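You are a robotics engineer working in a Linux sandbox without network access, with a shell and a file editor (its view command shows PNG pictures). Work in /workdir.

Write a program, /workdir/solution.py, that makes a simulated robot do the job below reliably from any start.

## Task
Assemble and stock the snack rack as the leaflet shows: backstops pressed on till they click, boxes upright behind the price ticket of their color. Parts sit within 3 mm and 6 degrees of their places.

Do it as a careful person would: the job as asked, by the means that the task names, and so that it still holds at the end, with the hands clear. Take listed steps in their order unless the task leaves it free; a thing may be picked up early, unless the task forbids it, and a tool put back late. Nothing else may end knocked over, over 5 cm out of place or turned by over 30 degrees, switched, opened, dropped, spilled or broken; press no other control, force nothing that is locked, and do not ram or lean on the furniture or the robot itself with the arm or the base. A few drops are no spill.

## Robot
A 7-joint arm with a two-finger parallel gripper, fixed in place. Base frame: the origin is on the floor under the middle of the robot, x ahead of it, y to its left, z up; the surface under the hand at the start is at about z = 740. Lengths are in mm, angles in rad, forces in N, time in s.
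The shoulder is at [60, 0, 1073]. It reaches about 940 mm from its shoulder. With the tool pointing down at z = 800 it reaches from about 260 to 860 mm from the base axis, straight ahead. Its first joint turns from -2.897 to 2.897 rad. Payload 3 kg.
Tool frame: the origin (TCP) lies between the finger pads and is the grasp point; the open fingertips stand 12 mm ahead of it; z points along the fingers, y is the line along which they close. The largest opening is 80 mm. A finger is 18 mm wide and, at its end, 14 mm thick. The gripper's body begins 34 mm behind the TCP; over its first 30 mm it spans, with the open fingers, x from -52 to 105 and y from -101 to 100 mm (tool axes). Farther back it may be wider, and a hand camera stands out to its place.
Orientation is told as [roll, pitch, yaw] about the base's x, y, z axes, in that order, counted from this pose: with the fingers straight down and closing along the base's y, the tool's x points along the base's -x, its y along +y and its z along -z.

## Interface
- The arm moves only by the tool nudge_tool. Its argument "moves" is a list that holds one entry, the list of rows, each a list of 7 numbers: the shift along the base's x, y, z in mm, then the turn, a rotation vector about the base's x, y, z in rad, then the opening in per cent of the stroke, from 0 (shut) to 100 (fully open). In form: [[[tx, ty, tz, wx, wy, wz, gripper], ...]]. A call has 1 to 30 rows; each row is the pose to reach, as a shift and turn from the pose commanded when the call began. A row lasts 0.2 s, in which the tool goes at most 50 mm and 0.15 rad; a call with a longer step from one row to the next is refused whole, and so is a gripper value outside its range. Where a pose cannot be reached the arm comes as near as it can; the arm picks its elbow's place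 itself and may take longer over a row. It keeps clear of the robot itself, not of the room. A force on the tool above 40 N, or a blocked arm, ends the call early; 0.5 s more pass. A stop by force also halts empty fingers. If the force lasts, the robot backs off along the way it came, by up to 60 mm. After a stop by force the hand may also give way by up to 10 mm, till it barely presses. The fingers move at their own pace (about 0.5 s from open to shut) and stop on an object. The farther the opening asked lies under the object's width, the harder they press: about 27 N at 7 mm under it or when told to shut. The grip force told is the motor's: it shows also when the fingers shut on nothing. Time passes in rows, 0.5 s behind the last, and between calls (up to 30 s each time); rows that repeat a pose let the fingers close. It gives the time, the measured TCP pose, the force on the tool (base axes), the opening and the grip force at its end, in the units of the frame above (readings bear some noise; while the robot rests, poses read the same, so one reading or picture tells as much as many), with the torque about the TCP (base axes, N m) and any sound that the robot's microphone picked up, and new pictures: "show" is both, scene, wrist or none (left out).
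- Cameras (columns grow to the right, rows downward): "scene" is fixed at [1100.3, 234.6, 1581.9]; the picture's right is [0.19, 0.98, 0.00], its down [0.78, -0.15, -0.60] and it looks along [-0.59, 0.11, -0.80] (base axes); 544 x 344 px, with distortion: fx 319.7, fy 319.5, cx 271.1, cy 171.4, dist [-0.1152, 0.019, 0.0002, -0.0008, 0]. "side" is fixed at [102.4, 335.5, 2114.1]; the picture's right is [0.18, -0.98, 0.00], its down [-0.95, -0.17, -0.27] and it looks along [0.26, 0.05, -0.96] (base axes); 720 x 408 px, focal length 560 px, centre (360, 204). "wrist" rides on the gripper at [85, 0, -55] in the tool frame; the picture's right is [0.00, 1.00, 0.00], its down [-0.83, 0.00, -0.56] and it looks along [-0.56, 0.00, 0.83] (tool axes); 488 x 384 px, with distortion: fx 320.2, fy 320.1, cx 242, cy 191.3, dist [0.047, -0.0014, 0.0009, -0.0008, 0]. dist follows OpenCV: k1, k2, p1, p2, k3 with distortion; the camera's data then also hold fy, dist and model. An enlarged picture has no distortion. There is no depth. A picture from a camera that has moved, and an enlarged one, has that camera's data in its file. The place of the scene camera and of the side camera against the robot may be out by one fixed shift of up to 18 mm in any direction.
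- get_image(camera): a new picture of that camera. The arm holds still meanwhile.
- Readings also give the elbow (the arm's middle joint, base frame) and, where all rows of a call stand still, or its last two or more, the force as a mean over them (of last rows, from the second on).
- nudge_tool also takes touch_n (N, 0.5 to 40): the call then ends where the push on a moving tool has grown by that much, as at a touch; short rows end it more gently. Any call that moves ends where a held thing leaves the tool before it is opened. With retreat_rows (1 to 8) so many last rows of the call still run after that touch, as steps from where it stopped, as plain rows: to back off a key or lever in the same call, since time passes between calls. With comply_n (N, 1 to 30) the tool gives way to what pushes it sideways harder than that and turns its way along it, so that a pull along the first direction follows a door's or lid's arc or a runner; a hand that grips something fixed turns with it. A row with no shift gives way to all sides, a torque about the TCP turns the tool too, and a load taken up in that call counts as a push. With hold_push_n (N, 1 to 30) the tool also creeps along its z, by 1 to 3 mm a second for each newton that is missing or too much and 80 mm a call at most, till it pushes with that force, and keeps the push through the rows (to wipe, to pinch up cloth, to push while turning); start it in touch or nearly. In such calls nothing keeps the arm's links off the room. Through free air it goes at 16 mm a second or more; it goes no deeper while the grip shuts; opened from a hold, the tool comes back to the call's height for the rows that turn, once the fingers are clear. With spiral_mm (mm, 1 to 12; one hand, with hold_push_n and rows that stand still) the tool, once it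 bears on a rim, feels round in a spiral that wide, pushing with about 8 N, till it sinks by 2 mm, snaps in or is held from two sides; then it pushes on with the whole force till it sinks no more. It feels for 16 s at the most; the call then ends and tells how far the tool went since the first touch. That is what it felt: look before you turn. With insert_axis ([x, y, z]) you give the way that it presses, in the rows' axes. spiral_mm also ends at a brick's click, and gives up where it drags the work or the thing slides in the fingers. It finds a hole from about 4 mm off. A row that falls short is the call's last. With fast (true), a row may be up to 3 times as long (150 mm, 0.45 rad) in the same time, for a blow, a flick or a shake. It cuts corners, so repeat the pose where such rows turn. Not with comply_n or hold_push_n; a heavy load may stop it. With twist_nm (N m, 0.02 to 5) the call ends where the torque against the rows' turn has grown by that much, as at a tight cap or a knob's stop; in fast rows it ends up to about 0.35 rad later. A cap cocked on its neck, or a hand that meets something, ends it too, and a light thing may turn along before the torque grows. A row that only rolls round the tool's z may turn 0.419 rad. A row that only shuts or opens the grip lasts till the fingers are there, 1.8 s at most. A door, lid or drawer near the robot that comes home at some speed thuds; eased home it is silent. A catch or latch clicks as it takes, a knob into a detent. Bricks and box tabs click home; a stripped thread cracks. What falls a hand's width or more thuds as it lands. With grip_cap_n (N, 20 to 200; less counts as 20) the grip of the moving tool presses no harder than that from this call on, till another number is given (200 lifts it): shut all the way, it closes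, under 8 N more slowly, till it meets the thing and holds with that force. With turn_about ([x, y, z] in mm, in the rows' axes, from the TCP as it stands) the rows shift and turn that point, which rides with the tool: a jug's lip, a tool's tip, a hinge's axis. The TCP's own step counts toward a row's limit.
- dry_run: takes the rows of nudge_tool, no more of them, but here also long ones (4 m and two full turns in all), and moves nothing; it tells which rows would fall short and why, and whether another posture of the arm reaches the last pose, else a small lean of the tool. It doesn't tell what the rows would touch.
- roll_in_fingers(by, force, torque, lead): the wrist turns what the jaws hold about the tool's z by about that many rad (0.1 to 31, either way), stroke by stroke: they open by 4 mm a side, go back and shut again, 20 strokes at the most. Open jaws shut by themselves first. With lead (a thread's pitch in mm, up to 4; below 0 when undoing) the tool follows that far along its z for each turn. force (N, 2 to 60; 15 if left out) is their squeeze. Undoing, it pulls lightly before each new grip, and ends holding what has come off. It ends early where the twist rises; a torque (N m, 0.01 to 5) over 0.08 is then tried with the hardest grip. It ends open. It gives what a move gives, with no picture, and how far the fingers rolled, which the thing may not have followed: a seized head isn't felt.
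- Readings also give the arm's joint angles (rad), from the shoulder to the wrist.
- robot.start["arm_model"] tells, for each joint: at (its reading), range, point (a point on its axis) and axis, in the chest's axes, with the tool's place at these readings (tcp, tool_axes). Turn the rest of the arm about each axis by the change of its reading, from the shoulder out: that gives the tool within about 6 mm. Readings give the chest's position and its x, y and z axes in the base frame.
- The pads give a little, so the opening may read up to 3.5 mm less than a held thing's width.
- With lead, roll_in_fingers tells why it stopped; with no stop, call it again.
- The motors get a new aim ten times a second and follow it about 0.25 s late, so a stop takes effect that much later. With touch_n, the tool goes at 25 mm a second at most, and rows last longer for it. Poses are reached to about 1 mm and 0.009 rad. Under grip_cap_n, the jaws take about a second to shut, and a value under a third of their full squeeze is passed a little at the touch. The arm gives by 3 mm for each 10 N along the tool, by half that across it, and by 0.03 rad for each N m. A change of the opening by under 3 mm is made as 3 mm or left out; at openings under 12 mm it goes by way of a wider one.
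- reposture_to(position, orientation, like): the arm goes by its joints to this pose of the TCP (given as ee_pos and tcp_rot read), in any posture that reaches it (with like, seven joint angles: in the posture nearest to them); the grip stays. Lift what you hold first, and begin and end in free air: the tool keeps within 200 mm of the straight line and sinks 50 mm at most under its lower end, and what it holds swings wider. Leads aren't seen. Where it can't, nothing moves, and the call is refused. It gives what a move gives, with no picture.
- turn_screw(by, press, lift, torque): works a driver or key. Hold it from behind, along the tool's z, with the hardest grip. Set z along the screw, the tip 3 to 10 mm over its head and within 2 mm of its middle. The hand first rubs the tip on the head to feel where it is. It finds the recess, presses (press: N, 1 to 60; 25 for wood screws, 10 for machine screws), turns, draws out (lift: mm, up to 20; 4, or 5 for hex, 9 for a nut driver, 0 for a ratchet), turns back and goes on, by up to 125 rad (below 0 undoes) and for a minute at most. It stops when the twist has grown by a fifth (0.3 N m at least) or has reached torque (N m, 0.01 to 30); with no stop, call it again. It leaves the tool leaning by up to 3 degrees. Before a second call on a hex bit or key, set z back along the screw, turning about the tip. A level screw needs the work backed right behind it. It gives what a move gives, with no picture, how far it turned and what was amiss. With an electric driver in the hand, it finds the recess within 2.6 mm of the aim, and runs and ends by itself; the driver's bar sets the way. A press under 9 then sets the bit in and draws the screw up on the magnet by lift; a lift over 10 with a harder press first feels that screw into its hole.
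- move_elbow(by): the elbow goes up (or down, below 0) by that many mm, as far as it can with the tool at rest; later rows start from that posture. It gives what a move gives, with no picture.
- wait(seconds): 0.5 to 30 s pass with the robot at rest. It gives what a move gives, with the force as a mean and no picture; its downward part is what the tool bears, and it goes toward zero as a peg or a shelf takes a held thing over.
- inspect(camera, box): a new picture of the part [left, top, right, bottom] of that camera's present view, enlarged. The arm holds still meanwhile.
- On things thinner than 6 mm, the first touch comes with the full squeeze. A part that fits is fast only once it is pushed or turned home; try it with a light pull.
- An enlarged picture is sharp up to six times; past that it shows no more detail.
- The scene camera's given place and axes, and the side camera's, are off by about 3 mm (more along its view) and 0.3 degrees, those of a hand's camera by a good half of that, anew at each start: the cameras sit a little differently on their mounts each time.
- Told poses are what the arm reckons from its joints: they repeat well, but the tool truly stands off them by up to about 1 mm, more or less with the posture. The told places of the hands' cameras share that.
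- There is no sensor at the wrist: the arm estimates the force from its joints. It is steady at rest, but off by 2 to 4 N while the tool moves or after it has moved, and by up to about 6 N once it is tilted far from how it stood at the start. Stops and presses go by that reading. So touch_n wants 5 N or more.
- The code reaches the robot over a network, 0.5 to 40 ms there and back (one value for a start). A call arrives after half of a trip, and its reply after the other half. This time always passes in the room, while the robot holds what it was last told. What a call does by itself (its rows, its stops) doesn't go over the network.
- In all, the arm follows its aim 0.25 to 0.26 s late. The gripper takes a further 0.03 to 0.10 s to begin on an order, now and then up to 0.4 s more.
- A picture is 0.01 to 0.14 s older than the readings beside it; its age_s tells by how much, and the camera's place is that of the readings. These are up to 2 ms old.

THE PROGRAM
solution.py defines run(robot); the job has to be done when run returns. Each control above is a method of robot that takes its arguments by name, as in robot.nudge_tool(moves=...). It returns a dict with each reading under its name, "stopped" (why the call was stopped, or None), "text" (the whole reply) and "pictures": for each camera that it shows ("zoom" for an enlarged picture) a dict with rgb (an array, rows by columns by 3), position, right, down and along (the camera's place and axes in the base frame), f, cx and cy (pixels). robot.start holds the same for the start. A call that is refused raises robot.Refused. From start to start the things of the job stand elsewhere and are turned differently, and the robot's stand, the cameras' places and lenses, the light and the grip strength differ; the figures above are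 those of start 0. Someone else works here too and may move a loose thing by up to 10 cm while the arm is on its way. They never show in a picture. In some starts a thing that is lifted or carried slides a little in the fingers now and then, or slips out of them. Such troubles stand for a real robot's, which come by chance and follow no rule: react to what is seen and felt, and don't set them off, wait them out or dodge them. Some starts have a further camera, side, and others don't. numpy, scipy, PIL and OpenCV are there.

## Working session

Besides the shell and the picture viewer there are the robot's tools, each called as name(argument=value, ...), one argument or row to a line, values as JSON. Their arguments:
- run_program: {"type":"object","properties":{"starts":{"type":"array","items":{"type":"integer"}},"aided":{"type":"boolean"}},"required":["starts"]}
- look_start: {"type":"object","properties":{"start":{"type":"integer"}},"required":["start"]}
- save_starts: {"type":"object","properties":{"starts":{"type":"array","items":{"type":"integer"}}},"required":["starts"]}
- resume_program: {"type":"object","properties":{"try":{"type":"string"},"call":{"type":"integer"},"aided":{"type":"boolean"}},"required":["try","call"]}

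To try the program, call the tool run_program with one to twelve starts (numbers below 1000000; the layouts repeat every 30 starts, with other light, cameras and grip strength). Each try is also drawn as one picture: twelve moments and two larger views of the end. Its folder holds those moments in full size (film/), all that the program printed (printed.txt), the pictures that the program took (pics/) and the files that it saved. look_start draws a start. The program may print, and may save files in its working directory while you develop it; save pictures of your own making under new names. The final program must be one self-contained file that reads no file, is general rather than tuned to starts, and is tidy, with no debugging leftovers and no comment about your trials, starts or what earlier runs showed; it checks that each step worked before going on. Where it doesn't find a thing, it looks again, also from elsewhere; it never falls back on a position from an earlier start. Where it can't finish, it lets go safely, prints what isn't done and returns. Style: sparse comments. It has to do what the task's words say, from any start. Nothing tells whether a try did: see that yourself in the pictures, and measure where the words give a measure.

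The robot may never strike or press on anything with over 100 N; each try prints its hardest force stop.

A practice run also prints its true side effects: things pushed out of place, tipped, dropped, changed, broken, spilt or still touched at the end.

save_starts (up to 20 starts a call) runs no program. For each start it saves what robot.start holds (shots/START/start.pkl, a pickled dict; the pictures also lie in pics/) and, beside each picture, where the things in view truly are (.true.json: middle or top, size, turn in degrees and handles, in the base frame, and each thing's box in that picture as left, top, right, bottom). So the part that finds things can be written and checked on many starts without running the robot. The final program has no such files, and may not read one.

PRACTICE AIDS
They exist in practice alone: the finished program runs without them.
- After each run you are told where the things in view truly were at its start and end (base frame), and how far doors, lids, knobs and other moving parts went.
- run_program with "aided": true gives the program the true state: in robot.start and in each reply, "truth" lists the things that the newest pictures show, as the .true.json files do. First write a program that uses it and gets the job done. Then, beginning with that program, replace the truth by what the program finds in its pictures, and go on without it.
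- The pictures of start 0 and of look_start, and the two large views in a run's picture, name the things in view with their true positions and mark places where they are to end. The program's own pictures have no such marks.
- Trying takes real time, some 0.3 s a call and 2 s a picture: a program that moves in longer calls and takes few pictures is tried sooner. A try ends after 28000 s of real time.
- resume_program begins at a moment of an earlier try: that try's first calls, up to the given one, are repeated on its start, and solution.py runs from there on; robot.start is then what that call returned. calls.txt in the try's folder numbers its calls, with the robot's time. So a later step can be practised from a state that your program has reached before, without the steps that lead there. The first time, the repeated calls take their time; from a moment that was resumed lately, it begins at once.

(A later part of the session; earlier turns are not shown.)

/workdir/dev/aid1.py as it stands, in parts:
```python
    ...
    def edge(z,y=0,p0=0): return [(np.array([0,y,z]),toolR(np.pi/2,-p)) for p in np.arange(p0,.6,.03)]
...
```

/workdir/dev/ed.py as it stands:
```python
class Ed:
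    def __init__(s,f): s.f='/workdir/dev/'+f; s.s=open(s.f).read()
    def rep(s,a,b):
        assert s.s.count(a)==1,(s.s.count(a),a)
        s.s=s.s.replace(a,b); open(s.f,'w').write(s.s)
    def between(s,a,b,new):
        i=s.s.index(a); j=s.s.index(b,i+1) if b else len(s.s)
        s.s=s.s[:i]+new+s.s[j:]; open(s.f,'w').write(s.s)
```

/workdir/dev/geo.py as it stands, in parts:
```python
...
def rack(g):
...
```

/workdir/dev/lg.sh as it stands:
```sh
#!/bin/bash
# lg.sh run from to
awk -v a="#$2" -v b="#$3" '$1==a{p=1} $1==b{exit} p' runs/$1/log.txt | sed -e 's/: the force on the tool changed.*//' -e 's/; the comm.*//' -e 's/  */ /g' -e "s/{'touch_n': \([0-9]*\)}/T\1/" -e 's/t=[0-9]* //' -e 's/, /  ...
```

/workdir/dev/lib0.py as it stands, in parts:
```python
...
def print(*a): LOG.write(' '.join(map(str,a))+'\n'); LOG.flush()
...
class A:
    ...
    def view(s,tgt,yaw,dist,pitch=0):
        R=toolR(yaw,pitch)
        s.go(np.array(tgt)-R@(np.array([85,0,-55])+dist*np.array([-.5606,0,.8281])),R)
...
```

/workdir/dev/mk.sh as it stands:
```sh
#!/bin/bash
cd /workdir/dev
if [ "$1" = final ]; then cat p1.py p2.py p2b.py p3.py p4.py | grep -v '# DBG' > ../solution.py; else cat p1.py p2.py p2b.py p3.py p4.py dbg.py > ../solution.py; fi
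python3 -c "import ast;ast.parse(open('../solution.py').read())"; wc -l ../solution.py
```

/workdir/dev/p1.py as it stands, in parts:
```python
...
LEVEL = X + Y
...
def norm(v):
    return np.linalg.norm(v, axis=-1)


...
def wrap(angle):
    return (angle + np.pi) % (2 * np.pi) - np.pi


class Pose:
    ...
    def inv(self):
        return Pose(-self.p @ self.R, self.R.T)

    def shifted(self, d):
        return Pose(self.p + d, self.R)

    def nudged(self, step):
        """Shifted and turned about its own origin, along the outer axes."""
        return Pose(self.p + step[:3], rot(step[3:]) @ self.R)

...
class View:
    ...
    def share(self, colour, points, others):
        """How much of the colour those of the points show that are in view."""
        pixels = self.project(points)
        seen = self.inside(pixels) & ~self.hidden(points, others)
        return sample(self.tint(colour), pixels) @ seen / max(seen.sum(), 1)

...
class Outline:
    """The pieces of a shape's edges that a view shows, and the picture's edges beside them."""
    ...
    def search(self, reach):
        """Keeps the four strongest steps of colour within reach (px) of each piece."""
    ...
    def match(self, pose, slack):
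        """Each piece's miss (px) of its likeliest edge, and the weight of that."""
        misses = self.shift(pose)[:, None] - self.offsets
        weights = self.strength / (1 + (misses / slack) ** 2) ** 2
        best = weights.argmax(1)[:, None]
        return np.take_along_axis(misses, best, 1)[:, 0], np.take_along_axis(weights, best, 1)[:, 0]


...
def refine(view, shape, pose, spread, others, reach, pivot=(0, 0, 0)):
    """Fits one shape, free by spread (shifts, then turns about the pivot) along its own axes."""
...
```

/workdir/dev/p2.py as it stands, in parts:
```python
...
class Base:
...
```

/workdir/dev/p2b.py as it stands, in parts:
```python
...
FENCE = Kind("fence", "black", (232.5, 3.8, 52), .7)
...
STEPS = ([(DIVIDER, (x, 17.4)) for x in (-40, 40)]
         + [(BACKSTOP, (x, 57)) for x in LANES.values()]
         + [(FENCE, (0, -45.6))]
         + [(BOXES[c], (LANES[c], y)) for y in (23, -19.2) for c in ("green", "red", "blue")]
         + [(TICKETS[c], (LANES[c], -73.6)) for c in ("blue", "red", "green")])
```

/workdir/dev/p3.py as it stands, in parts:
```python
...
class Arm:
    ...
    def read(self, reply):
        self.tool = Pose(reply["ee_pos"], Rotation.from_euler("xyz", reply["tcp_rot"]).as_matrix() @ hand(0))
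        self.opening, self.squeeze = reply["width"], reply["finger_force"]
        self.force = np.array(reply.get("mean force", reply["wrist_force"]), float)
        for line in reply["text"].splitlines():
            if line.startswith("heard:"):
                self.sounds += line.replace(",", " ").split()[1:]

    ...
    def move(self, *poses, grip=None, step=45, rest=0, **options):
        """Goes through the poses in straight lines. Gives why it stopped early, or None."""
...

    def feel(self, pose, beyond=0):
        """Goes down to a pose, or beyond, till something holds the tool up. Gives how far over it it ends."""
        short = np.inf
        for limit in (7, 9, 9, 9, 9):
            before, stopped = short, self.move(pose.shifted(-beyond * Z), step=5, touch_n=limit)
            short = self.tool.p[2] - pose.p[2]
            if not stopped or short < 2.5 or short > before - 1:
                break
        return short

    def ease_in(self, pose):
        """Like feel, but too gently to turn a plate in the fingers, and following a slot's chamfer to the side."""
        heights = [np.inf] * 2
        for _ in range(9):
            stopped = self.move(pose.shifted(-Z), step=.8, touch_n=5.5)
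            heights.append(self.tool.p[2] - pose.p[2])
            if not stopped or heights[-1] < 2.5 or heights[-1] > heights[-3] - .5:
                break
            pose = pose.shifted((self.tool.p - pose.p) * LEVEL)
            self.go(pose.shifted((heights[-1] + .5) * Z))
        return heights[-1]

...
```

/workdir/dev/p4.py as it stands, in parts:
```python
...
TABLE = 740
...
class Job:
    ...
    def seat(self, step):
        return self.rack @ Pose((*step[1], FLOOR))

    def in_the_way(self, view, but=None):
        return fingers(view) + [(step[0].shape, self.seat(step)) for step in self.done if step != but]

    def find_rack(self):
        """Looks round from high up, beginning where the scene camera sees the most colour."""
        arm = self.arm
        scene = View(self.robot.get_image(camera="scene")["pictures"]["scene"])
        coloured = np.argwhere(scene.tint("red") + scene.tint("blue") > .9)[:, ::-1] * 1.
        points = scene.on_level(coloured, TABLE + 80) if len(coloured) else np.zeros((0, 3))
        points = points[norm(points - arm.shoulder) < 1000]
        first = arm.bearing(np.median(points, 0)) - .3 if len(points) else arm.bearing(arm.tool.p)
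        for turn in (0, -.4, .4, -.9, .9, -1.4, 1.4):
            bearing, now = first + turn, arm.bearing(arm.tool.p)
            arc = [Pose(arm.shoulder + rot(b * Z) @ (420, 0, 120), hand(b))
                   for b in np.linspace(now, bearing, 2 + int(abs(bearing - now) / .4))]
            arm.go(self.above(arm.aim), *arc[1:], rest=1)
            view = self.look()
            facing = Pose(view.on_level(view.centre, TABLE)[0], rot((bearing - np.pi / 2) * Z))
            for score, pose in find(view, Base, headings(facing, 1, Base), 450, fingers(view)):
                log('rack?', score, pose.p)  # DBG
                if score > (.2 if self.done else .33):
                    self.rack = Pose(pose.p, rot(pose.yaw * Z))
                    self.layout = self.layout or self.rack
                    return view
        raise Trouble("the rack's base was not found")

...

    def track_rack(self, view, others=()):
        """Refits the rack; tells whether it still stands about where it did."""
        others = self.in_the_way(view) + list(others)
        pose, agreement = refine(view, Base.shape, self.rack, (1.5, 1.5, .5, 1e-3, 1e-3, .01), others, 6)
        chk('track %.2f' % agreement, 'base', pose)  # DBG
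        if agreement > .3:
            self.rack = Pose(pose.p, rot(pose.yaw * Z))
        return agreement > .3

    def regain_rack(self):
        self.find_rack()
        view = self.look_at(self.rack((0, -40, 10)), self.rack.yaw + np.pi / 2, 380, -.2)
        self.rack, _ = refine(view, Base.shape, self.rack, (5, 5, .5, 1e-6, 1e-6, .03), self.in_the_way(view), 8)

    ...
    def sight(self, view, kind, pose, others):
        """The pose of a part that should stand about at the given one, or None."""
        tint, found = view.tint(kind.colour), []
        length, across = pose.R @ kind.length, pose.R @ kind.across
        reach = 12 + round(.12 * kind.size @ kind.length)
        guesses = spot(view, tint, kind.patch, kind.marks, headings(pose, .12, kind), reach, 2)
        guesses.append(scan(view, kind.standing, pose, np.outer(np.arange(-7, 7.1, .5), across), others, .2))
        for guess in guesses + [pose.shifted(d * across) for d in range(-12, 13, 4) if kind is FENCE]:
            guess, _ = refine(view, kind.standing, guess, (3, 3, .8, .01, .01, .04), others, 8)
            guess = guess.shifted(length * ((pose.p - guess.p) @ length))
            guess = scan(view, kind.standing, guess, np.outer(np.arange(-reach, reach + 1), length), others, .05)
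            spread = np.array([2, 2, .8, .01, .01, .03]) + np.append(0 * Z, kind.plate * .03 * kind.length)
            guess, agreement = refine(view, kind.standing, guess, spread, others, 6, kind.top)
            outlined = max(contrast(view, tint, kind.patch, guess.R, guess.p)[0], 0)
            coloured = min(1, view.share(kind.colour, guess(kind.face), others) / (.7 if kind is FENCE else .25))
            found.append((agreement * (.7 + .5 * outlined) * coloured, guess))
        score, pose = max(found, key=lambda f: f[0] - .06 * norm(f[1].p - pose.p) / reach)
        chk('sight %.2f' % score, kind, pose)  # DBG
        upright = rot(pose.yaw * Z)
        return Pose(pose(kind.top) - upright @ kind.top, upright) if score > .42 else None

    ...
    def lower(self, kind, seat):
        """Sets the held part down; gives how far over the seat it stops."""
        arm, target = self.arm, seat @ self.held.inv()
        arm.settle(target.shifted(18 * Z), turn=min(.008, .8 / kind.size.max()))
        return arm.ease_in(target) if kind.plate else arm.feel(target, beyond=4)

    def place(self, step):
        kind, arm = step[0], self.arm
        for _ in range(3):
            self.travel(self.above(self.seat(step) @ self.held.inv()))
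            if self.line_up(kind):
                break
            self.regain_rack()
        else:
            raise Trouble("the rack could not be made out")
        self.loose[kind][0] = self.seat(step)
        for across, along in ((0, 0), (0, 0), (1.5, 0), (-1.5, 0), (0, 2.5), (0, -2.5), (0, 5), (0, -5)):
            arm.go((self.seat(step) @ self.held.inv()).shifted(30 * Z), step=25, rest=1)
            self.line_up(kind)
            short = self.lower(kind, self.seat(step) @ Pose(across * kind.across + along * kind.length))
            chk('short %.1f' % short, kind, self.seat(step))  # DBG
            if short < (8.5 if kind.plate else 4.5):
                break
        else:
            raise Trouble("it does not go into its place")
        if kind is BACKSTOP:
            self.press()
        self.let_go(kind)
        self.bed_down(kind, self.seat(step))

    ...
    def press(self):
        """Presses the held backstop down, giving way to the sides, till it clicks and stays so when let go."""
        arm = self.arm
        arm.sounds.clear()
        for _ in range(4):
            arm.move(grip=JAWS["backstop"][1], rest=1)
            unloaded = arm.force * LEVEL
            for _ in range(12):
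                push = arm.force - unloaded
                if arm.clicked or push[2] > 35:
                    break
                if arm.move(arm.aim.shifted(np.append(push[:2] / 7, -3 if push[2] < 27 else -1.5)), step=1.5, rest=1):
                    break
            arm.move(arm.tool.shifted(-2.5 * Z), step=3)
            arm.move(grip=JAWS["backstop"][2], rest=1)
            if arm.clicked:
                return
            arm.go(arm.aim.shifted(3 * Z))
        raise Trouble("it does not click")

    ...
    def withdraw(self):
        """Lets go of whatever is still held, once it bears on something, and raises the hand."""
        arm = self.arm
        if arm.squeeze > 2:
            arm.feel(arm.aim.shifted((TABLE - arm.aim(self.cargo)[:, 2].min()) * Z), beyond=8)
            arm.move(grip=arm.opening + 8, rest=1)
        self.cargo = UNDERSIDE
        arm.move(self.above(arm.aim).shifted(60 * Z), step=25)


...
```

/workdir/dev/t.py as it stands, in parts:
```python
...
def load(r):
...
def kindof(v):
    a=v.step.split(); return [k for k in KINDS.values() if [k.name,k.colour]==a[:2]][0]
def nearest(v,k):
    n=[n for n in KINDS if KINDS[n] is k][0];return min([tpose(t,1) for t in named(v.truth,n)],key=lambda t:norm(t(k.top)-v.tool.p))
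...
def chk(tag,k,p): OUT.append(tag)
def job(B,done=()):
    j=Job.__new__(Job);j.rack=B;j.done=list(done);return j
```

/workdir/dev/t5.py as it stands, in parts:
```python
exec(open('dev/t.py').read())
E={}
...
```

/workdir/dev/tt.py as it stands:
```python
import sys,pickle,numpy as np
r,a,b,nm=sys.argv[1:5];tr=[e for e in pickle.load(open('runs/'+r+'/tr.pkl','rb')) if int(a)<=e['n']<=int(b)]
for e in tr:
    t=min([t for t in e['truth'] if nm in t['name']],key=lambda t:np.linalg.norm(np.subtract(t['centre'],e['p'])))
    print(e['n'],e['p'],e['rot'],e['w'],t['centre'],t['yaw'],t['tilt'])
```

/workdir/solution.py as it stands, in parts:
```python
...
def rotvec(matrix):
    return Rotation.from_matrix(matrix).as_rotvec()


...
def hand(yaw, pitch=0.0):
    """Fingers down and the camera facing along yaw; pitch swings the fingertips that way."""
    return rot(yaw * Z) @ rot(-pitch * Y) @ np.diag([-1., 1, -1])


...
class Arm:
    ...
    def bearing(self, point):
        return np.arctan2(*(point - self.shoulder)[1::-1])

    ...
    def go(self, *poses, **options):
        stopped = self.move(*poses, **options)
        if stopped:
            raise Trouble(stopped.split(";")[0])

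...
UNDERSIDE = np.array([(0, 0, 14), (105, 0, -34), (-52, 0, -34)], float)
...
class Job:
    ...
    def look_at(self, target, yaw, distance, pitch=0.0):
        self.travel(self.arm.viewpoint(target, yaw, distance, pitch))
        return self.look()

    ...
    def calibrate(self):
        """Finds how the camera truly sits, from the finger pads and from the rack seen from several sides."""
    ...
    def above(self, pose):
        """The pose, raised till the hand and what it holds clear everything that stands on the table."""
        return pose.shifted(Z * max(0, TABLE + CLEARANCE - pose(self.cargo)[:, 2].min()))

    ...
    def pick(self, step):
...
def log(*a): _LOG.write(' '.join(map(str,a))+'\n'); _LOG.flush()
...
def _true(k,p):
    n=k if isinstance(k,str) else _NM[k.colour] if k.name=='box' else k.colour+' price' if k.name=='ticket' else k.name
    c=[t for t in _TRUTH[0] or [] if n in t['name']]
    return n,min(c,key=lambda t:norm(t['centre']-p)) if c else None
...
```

View /workdir/m.png

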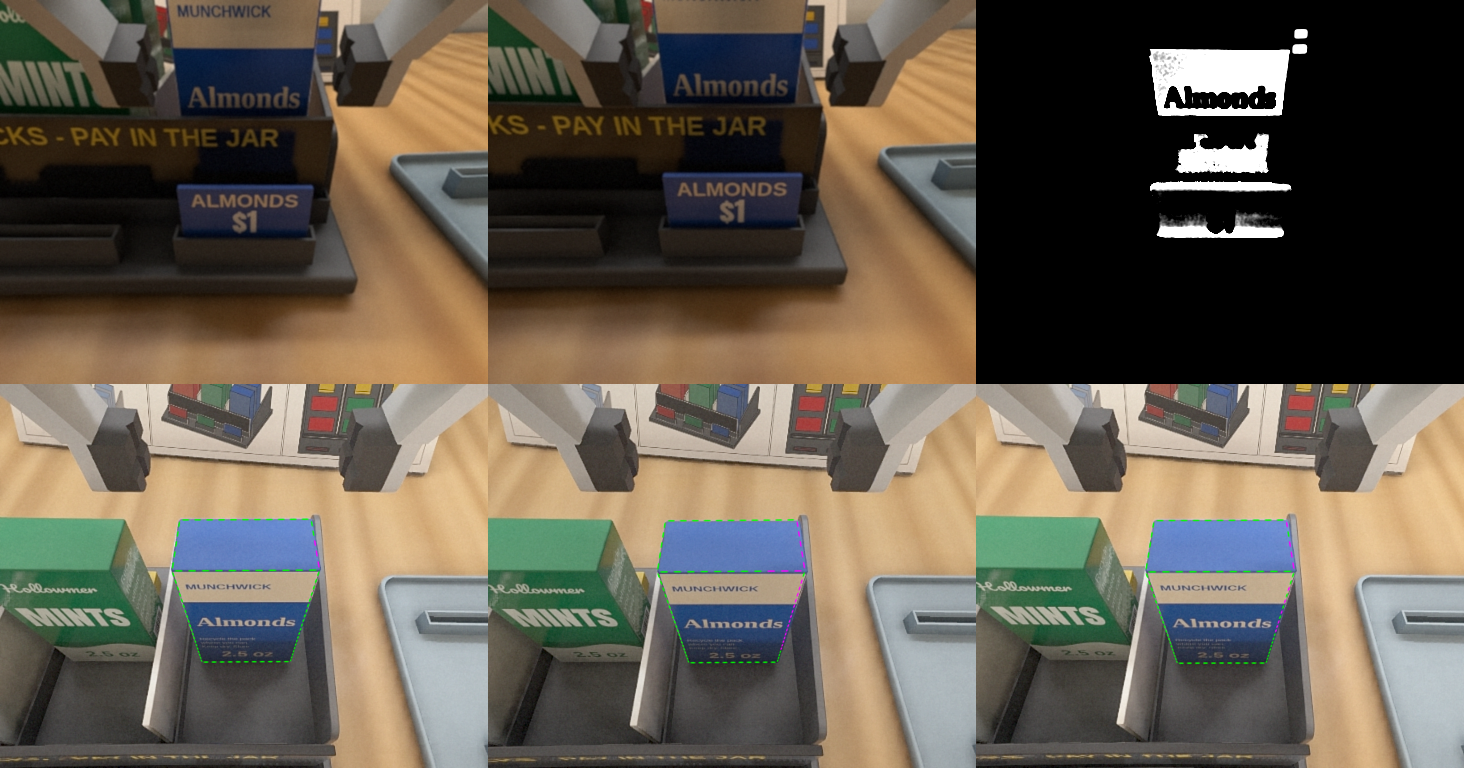

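```bash
cd /workdir && cat > /tmp/a.py <<'E'
exec(open('dev/t.py').read())
E={}
for r in sorted(glob.glob('runs/016_*'))[:8]+['runs/015_start35']:
    V,B=load(r);j=job(B);last=None
    for v in V:
        if 'track' not in v.tag: continue
        k=kindof(v);st=[s for s in STEPS if s[0] is k and str(s[1]) in v.step][0];j.done=STEPS[:STEPS.index(st)]
        t=nearest(v,k);others=j.in_the_way(v)+[(k.shape,t)]
        ph='conf' if 'held' not in v.tag else 'high' if t.p[2]>820 else 'low'
        if v.tag.count('sight')==2: ph='lane'
        row=[]
        for zs in(.5,.01):
            p,a=refine(v,Base.shape,B,(1.5,1.5,zs,zs/500,zs/500,.01),others,6);d=B.inv()@p;row+=[d.p[0],d.p[1]]+[d.p[2]]*(zs>.1)
        n=Outline(v,Base.shape,p,others).search(3).match(p,2)[1].sum()
        E.setdefault((k.name+(str(st[1][1]) if k.name=='box' else ''),ph),[]).append(row+[n])
np.set_printoptions(precision=1)
for k,v in sorted(E.items()): print(k,len(v),np.mean(v,0),np.std(v,0),abs(np.array(v)).max(0)[[1,4]])
E
python3 /tmp/a.py; for r in 70:150:176 71:95:121; do IFS=: read a b c <<< $r; bash dev/lg.sh 016_start$a $b $c | cut -c1-130 | tail -16; echo; done
```

```text
('backstop', 'conf') 27 [-0.1  0.4 -0.4 -0.1  0.1 62.2] [0.2 0.2 0.2 0.2 0.3 9.9] [0.8 0.8]
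('backstop', 'high') 29 [ -0.1   0.3  -0.3  -0.1   0.2 101. ] [ 0.2  0.3  0.1  0.3  0.3 16. ] [1.1 1.1]
('backstop', 'low') 32 [-0.   0.2 -0.4 -0.  -0.1 57. ] [ 0.2  0.3  0.2  0.2  0.3 10.9] [1.  0.9]
('box-19.2', 'conf') 31 [ -0.    0.2  -0.2  -0.    0.2 135.8] [ 0.2  0.2  0.1  0.2  0.2 21.8] [0.8 0.8]
('box-19.2', 'high') 31 [ -0.1   0.2  -0.1  -0.1   0.2 154.4] [ 0.3  0.3  0.1  0.3  0.3 25.7] [0.8 0.8]
('box-19.2', 'lane') 27 [  0.   -0.   -0.2   0.   -0.  147.1] [ 0.3  0.3  0.1  0.3  0.3 11.6] [0.7 0.7]
('box-19.2', 'low') 31 [ -0.    0.2  -0.2  -0.    0.2 121.4] [ 0.2  0.3  0.1  0.2  0.3 17.1] [0.8 0.8]
('box23', 'conf') 31 [-0.   0.6 -0.4 -0.   0.5 62.7] [ 0.3  0.6  0.1  0.3  0.6 11. ] [2.1 2.1]
('box23', 'high') 31 [-0.1  0.2 -0.2 -0.1  0.2 85. ] [ 0.3  0.5  0.1  0.3  0.5 25.7] [1.7 1.7]
('box23', 'low') 31 [-0.   0.2 -0.3 -0.   0.1 53.2] [ 0.2  0.3  0.2  0.2  0.3 12.9] [0.8 0.8]
('divider', 'conf') 18 [ -0.1   0.4  -0.3  -0.    0.3 139.1] [ 0.1  0.2  0.2  0.1  0.3 39.3] [1.2 1.1]
('divider', 'high') 18 [  0.    0.2  -0.3  -0.    0.2 252.8] [ 0.2  0.2  0.1  0.2  0.2 20.3] [0.6 0.6]
('divider', 'low') 18 [  0.    0.2  -0.3  -0.    0.1 173.1] [ 0.2  0.2  0.1  0.2  0.2 21.1] [0.5 0.5]
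('fence', 'conf') 9 [  0.5  -0.3  -0.1   0.4  -0.3 112.3] [0.3 0.2 0.2 0.3 0.2 5.9] [0.6 0.6]
('fence', 'high') 9 [  0.3  -0.1  -0.1   0.3  -0.1 175.6] [ 0.3  0.2  0.1  0.3  0.2 19.8] [0.6 0.6]
('fence', 'low') 9 [  0.4  -0.3  -0.2   0.3  -0.2 117. ] [0.4 0.2 0.1 0.3 0.2 5.2] [0.6 0.5]
('ticket', 'conf') 27 [ 0.1  0.3 -0.   0.1  0.3 52.3] [ 0.4  0.3  0.1  0.4  0.4 12.8] [1.1 1.2]
('ticket', 'high') 27 [ -0.    0.4  -0.   -0.    0.4 103.9] [0.4 0.3 0.1 0.4 0.3 7.3] [1.1 1.1]
('ticket', 'low') 29 [ 0.2  0.3 -0.   0.2  0.3 66.1] [0.4 0.4 0.1 0.4 0.4 7.2] [1.1 1.2]
 #163 4 [-0.3 -0.3 -3. ] g0.0 [658.3 311.1 808.3] F [-3.5 -3.1 17.4] w 33.8 26.5 
 #164 4 [-0.6 -0.4 -3. ] g0.0 [658.3 311.1 808.3] F [-2.4 -1.6 22.1] w 33.8 27.5 
 #165 4 [-0.4 -0.2 -3. ] g0.0 [658.3 311.1 808.3] F [-4.8 -2.9 27.8] w 33.8 27.4 
 #166 3 [-0.8 -0.4 -1.5] g0.0 [658.3 311.2 808.2] F [-2.6 -2.4 28.7] w 33.8 26.7 
 #167 3 [-0.5 -0.3 -1.5] g0.0 [658.3 311.2 808.2] F [-0.5 -0.6 31.5] w 33.8 26.7 
 #168 3 [-0.2 -0.1 -1.5] g0.0 [658.4 311.2 808.2] F [-1.2 -1.1 33.4] w 33.8 27.1 
 #169 3 [-0.3 -0.1 -1.5] g0.0 [658.4 311.2 808.0] F [-2.6 -1.7 35.1] w 33.8 26.9 
 #170 7 [ 3.6 2.1 18.6] g0.0 [658.4 311.3 808.0] F [2.4 -0.1 3.9] w 33.8 27.5 
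 #171 2 [0. 0. 0.] g38.0 [657.9 311.5 806.6] F [0.5 0.1 0.7] w 38.0 0.0 
 #172 1 [0. 0. 3.] g38.0 [658.0 311.5 809.7] F [0.2 0.0 0.2] w 38.0 0.0 
TROUBLE it does not click
 #173 2 [0. 0. 0.] g38.0 [658.0 311.4 809.5] F [0.4 0.0 0.3] w 38.0 0.1 
 #174 4 [ 0. 0. 44.] g38.0 [658.0 311.8 853.5] F [1.5 0.5 0.6] w 38.0 0.1 
AGAIN do it does not click
STEP backstop yellow (80 57)
 #175 6 [-0.9 -1.2 1. ] g40.0 [656.9 310.3 854.5] F [1.4 -0.3 0.7] w 41.0 0.0 

 #108 2 [0. 0. 0.] g0.0 [454.1 439.2 811.7] F [-0.6 1.1 1.1] w 33.4 30.6 
 #109 4 [ 0. 0. -3.] g0.0 [454.2 439.2 811.7] F [-2.4 -0.8 7.7] w 33.4 30.8 
 #110 4 [-0.3 -0.3 -3. ] g0.0 [454.2 439.3 811.7] F [-4.1 -2.5 14.2] w 33.4 31.2 
 #111 4 [-0.5 -0.5 -3. ] g0.0 [454.1 439.3 811.7] F [-3.6 -3.6 20.2] w 33.4 31.0 
 #112 4 [-0.4 -0.7 -3. ] g0.0 [454.1 439.2 811.7] F [-2.8 -2.1 25.3] w 33.4 30.7 
 #113 4 [-0.3 -0.5 -3. ] g0.0 [454.3 439.3 811.4] F [-4.5 -4.1 31.5] w 33.4 31.2 
 #114 3 [-0.6 -0.7 -1.5] g0.0 [454.3 439.3 811.1] F [-3.2 -2.0 33.2] w 33.4 31.1 
 #115 3 [-0.4 -0.4 -1.5] g0.0 [454.3 439.3 810.9] F [-3.6 -2.7 35.4] w 33.4 30.8 
 #116 6 [ 2.5 3.1 15.6] g0.0 [454.3 439.3 810.9] F [-1.1 -0.6 5.4] w 33.4 30.9 
 #117 2 [0. 0. 0.] g38.0 [454.3 439.3 810.9] F [-0.2 0.4 0.3] w 38.4 0.1 
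 #118 1 [0. 0. 3.] g38.0 [454.4 439.4 812.2] F [-0.6 0.5 0.1] w 38.4 0.0 
TROUBLE it does not click
 #119 2 [0. 0. 0.] g38.0 [454.4 439.4 812.0] F [-0.6 0.5 0.1] w 38.4 0.1 
 #120 4 [ 0. 0. 44.] g38.0 [454.3 439.5 856.5] F [-0.3 0.2 1.1] w 38.4 0.1 
AGAIN do it does not click
STEP backstop yellow (-80 57)
```

```bash
cd /workdir && for a in 70 71; do grep -n "heard\|STEP back\|short.*backstop\|TROUBLE" runs/016_start$a/log.txt | sed -e 's/  */ /g' -e 's/\[.*F \[/F [/'| cut -c1-120 | head -24; echo; done; bash dev/lg.sh 016_start71 68 88 | cut -c1-110; python3 dev/tt.py 016_start71 72 120 backstop | awk 'NR%6==1'
```

```text
89:STEP backstop yellow (-80, 57)
118: short 1.4 backstop err [ 0.4 0. -1.5] yaw -0.4 tilt 0.0/0
123: #75 t=107 4 F [-3.8, -3.9, 23.3] w 34.2 27.2 ['heard: snap']
133:STEP backstop yellow (0, 57)
153: short 1.0 backstop err [ 0.3 0.1 -1.6] yaw 0.6 tilt 0.0/0
158: #99 t=134 4 F [-1.7, -1.5, 21.2] w 33.8 26.6 ['heard: snap']
168:STEP backstop yellow (80, 57)
187: #118 t=156 5 F [1.3, -1.8, -0.5] w 33.8 27.3 ['heard: snap', 'stopped in row 5: the force on the tool changed by as
188: short 0.2 backstop err [ 0.2 0.8 -0.6] yaw 0.6 tilt 0.0/0
243:TROUBLE it does not click
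247:STEP backstop yellow (80, 57)
254: #180 t=232 4 F [0.5, -0.7, 0.3] w 33.8 27.2 ['heard: pop']
268: short 1.2 backstop err [ 0.5 0.2 -1.5] yaw 0.4 tilt 0.0/1
272: #192 t=243 4 F [-2.5, -2.6, 15.3] w 33.8 27.8 ['heard: snap']
419:TROUBLE it is not seen in its place
452:TROUBLE it is not seen in its place
484:TROUBLE it is not seen in its place

89:STEP backstop yellow (-80, 57)
121: #72 t=104 5 F [-3.9, -0.9, -0.2] w 34.0 30.4 ['heard: snap', 'stopped in row 5: the force on the tool changed by as
122: short 0.0 backstop err [ 0.5 0.9 -1.1] yaw 0.8 tilt 0.0/0
169:TROUBLE it does not click
173:STEP backstop yellow (-80, 57)
180: #126 t=171 4 F [-1.0, 0.9, 0.6] w 34.0 30.8 ['heard: pop']
194: short 0.9 backstop err [-0.1 0.6 -1.7] yaw 0.0 tilt 0.0/0
198: #138 t=183 4 F [-5.1, -1.8, 18.2] w 34.0 31.2 ['heard: snap']
208:STEP backstop yellow (0, 57)
228: short 0.9 backstop err [-0. 0.6 -1.9] yaw 0.0 tilt 0.0/0
232: #161 t=210 4 F [-3.8, -1.8, 18.6] w 34.0 31.0 ['heard: snap']
242:STEP backstop yellow (80, 57)
268: short 1.5 backstop err [ 0.7 0. -2.1] yaw -0.1 tilt 0.0/0
273: #189 t=242 4 F [-6.2, -1.5, 24.6] w 34.0 30.2 ['heard: snap']
327:TROUBLE stopped in row 4: the held thing left the tool

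 #68 pic 22 wrist
 held 0.82 slid -0.1 backstop err [-0. 0.5 -1.5] yaw 0.7 tilt 0.1/0
 track 0.78 base err [ 0.2 0.2 -1.1] yaw -0.2 tilt 0.0/0
 #69 1 [ 0.2 -0.1 -12.5] g0.0 [454.6 438.6 825.6] F [-0.6 0.1 0.1] w 34.0 30.8 
 #70 1 [-0.5 0.1 0.4] g0.0 [453.2 438.4 826.5] F [-0.5 0.7 0.6] w 34.0 31.7 
 #71 1 [ 0.4 0.3 -0.2] g0.0 [454.1 438.4 825.4] F [-0.7 1.3 0.8] w 34.0 30.8 
 #72 5 [ 0. 0. -22.] g0.0 T7 [453.4 438.9 808.2] F [-3.9 -0.9 -0.2] w 34.0 30.4 ['heard: snap' 'stopped in row
 short 0.0 backstop err [ 0.5 0.9 -1.1] yaw 0.8 tilt 0.0/0
 #73 2 [0. 0. 0.] g0.0 [453.4 438.9 808.2] F [-3.9 -1.3 -1.3] w 34.0 31.2 
 #74 4 [ 0. 0. -3.] g0.0 [453.4 438.8 808.2] F [-3.6 -1.2 4.0] w 34.0 31.2 
 #75 4 [-0. -0.1 -3. ] g0.0 [453.4 438.9 808.2] F [-5.4 -3.3 10.6] w 34.0 30.8 
 #76 4 [-0.3 -0.4 -3. ] g0.0 [453.4 438.9 808.2] F [-6.3 -5.2 17.1] w 34.0 30.3 
 #77 4 [-0.4 -0.6 -3. ] g0.0 [453.5 438.9 808.2] F [-6.2 -3.7 23.2] w 34.0 31.0 
 #78 4 [-0.4 -0.4 -3. ] g0.0 [453.5 438.9 808.1] F [-8.4 -5.9 30.1] w 34.0 31.2 
 #79 3 [-0.7 -0.7 -1.5] g0.0 [453.5 438.9 808.1] F [-6.5 -3.3 30.9] w 34.0 31.1 
 #80 3 [-0.4 -0.4 -1.5] g0.0 [453.5 438.9 808.1] F [-5.3 -3.7 34.6] w 34.0 30.9 
 #81 3 [-0.3 -0.4 -1.5] g0.0 [453.5 439.0 808.0] F [-5.9 -4.1 36.8] w 34.0 30.9 
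 #82 6 [ 2.2 3.2 16.8] g0.0 [453.6 439.0 808.0] F [-2.2 -0.6 4.7] w 34.0 30.6 
 #83 2 [0. 0. 0.] g38.0 [453.6 439.0 808.0] F [-0.8 1.2 0.1] w 38.0 0.1 
 #84 1 [0. 0. 3.] g38.0 [453.6 438.7 809.2] F [-0.7 0.6 0.1] w 38.0 0.0 
 #85 2 [0. 0. 0.] g0.0 [453.6 438.7 809.1] F [-0.7 0.5 0.0] w 34.0 30.9 
 #86 4 [ 0. 0. -3.] g0.0 [453.6 438.7 809.1] F [-1.8 -0.7 4.6] w 34.0 31.6 
 #87 4 [-0.2 -0.2 -3. ] g0.0 [453.7 438.8 809.1] F [-3.5 -2.4 11.2] w 34.0 30.7 
72 [453.4, 438.9, 808.2] [-0.001, -0.009, 0.635] 34.0 [460.0, 444.0, 784.0] -54.0 0
78 [453.5, 438.9, 808.1] [0.0, -0.014, 0.635] 34.0 [461.0, 444.0, 784.0] -54.0 0
84 [453.6, 438.7, 809.2] [0.003, -0.021, 0.635] 38.0 [460.0, 444.0, 784.0] -54.0 0
90 [453.8, 438.9, 809.1] [0.004, -0.028, 0.635] 34.0 [460.0, 444.0, 784.0] -54.0 0
96 [453.9, 439.1, 810.4] [0.005, -0.035, 0.635] 38.0 [460.0, 444.0, 784.0] -54.0 0
102 [454.1, 439.3, 810.3] [0.007, -0.042, 0.635] 34.0 [461.0, 444.0, 784.0] -54.0 0
108 [454.1, 439.2, 811.7] [0.007, -0.049, 0.635] 33.4 [461.0, 444.0, 784.0] -54.0 0
114 [454.3, 439.3, 811.1] [0.009, -0.061, 0.635] 33.4 [461.0, 444.0, 784.0] -54.0 0
120 [454.3, 439.5, 856.5] [0.007, -0.063, 0.637] 38.4 [461.0, 444.0, 784.0] -54.0 0
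```

```bash
cd /workdir && python3 - <<'E'
import sys;sys.path.insert(0,'/workdir/dev')
from ed import Ed
e=Ed('p3.py')
e.between("    def feel(self","    def ease_in",'''    def feel(self, pose):
        """Goes down to a pose till something holds the tool up. Gives how far over it it ends."""
        short = np.inf
        for limit in (7, 9, 9, 9, 9):
            before, stopped = short, self.move(pose, step=5, touch_n=limit)
            short = self.tool.p[2] - pose.p[2]
            if not stopped or short < 2.5 or short > before - 1:
                break
        return short

    def set_down(self, pose):
        """Like feel, but creeping over the last millimetres and a little beyond."""
        if self.feel(pose.shifted(4 * Z)) < 2.5:
            self.move(pose.shifted(-4 * Z), step=1.2, touch_n=7)
        return self.tool.p[2] - pose.p[2]

''')
e=Ed('p4.py')
e.rep("arm.feel(target, beyond=4)","arm.set_down(target)")
e.rep("arm.feel(arm.aim.shifted((TABLE - arm.aim(self.cargo)[:, 2].min()) * Z), beyond=8)","arm.set_down(arm.aim.shifted((TABLE - 4 - arm.aim(self.cargo)[:, 2].min()) * Z))")
e.rep('''        arm = self.arm
        arm.sounds.clear()
''','''        arm = self.arm
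''')
e.rep('''        self.loose[kind][0] = self.seat(step)
''','''        self.loose[kind][0] = self.seat(step)
        arm.sounds.clear()
''')
e.rep("arm.move(arm.tool.shifted(-2.5 * Z), step=3)","arm.move(Pose(arm.tool.p - 2.5 * Z, arm.aim.R), step=3)")
e.between("    def track_rack","    def regain_rack",'''    def track_rack(self, view, others=()):
        """Refits the rack, the more readily the more of it shows; tells whether it still stands about where it did."""
        others = self.in_the_way(view) + list(others)
        pose, agreement = refine(view, Base.shape, self.rack, (1.5, 1.5, .01, 1e-5, 1e-5, .01), others, 6)
        if agreement > .3:
            change = np.append((pose.p - self.rack.p) * LEVEL, wrap(pose.yaw - self.rack.yaw) * Z)
            shown = agreement * len(Outline(view, Base.shape, pose, others).points)
            self.rack = self.rack.nudged(change * (1 if norm(change) > 2.5 else min(1, shown / 150) ** 2))
        chk('track %.2f' % agreement, 'base', self.rack)  # DBG
        return agreement > .3

''')
e.rep('''            coloured = min(1, view.share(kind.colour, guess(kind.face), others) / (.7 if kind is FENCE else .25))
''','''            # A face may mirror the table, and an empty slot is as dark as the fence's top edge.
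            face, top = (view.share(kind.colour, guess(points), others) for points in (kind.face, kind.marks + 1.5 * Z))
            coloured = min(1, face / .7 if kind is FENCE else max(face / .25, top))
''')
E
cat dev/t2.py; python3 dev/t2.py 'runs/01[56]*' ticket div
```

```text
exec(open('dev/t.py').read())
R={};rng=np.random.default_rng(0)
for r in sorted(glob.glob(sys.argv[1])):
    if not os.path.exists(r+'/cal.pkl'): continue
    V,B=load(r);j=job(B)
    for i,v in enumerate(V):
        if v.tag.count('sight')!=1 or not v.step.startswith(tuple(sys.argv[2:])): continue
        k=kindof(v);t=nearest(v,k)
        if k is DIVIDER: t=min([tpose(t,1) for t in named(v.truth,'div')],key=lambda t:abs(t.inv()(v.tool.p)[0]-45))
        if t.p[2] not in (744,752) or norm(t.p-v.tool.p)>200: continue
        for n in range(3):
            p=j.sight(v,k,t@Pose().nudged(rng.uniform(-1,1,6)*([25,10,.5,0,0,.02] if k is FENCE and t.p[2]==744 else [5,5,.5,0,0,.03])),fingers(v))
            e=t.inv()(p.p) if p else np.ones(3)*99
            R.setdefault((k.name,t.p[2]),[]).append([*abs(e),float(OUT[-1].split()[1])])
            if abs(e@k.length)>2.5 or abs(e@k.across)>4: print(r,i+1,k.name,t.p[2],e,OUT[-1])
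for k,a in R.items(): print(*k,len(a),np.percentile(a,[0,50,90,100],axis=0).T.ravel())
divider 744.0 144 [0.01 0.37 0.95 1.8  0.01 0.57 1.23 2.1  0.01 0.57 0.91 1.31 0.58 0.66 0.71 0.74]
divider 752.0 144 [0.01 0.52 1.7  2.63 0.   0.27 0.89 1.08 0.01 0.46 0.86 1.53 0.6  0.74 0.78 0.8 ]
ticket 744.0 192 [0.   0.35 1.08 1.35 0.01 0.41 0.98 1.51 0.   0.29 0.76 1.37 0.94 0.99 1.03 1.04]
ticket 752.0 243 [0.01 0.35 0.68 1.03 0.02 0.89 1.46 2.8  0.   0.9  1.4  1.73 0.75 0.95 0.99 1.01]
```

```bash
cd /workdir; cat > dev/x3.py <<'E'

def _run(robot):
    job=Job(robot);arm=job.arm;job.calibrate();B=job.rack
    rng=np.random.default_rng(int(abs(B.p[0]*7+B.p[1]*1000)))
    if abs(B.p[0]-543)<3 and abs(B.p[1]-414)<3:
        for pitch in (0,.5,.79,1.0,-.6,-.79,-1.0,-1.2):
            low=Pose(B((0,-195,0)),hand(B.yaw,pitch));h=-low(np.array([(0,0,14),(105,0,-34),(-52,0,-34)]))[:,2].min()+low.p[2]
            arm.go(job.above(arm.aim),low.shifted(200*Z),low.shifted((h+25)*Z),grip=60,rest=2)
            s=arm.move(low,step=1.5,touch_n=7);log('PROBE',pitch,'model',round(h,1),'touch',round(arm.tool.p[2]-B.p[2],1),s and s[:40])
            arm.go(arm.aim.shifted(40*Z))
    arm.go(job.above(arm.aim),Pose(B((0,-200,200)),hand(B.yaw+np.pi/2)))
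    for x in (-400,-200,0,200,400):
        for side in (-1,1):
            R=B.R@np.array([side*X,np.cross(Y,side*X),Y]).T
            path=[Pose(B((x,-240,200)),hand(B.yaw+np.pi/2+side*np.pi/2)),Pose(B((x,-290,180)),R),Pose(B((x,-290,2)),R),Pose(B((x,-250,2)),R)]
            rows=[[*(q.p-arm.aim.p).tolist(),*rotvec(q.R@arm.aim.R.T).tolist(),50] for q in path]
            o=robot.dry_run(moves=[rows]);log('DRY',x,side,{k:v for k,v in o.items() if k!='pictures'})
    for step in (STEPS[0],STEPS[2],STEPS[6+rng.integers(3)],STEPS[12+rng.integers(3)],STEPS[5]):
        kind=step[0]
        try:
            log('STEP',kind.name,kind.colour,step[1]);job.pick(step)
            d=rng.choice([-1,1])*(job.source.R@kind.across)
            arm.go(arm.aim.nudged(np.append(d*rng.uniform(3,8)+rng.uniform(0,10)*Z,np.cross(Z,d)*(0 if kind.plate else .3)+rng.normal(0,.06,3))))
            arm.move(grip=78,rest=3);job.cargo=UNDERSIDE;arm.move(arm.aim.shifted(80*Z));job.loose[kind].pop(0)
            n,_=_true(kind,arm.tool.p);t=max([t for t in _TRUTH[0] if n in t['name']],key=lambda t:t['tilt']);log('FELL',t)
            job.look_at(job.source(25*Z),arm.bearing(job.source.p),420,-.3)
            c=np.array(t['centre'])+rng.normal(0,6,3)
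            for turn in(-.9,0,.9): job.look_at(c,arm.bearing(c)+turn,260,-.3)
        except Trouble as e: log('TROUBLE',e)
E
bash dev/mk.sh; cat dev/x3.py >> solution.py
```

```text
1107 ../solution.py
```

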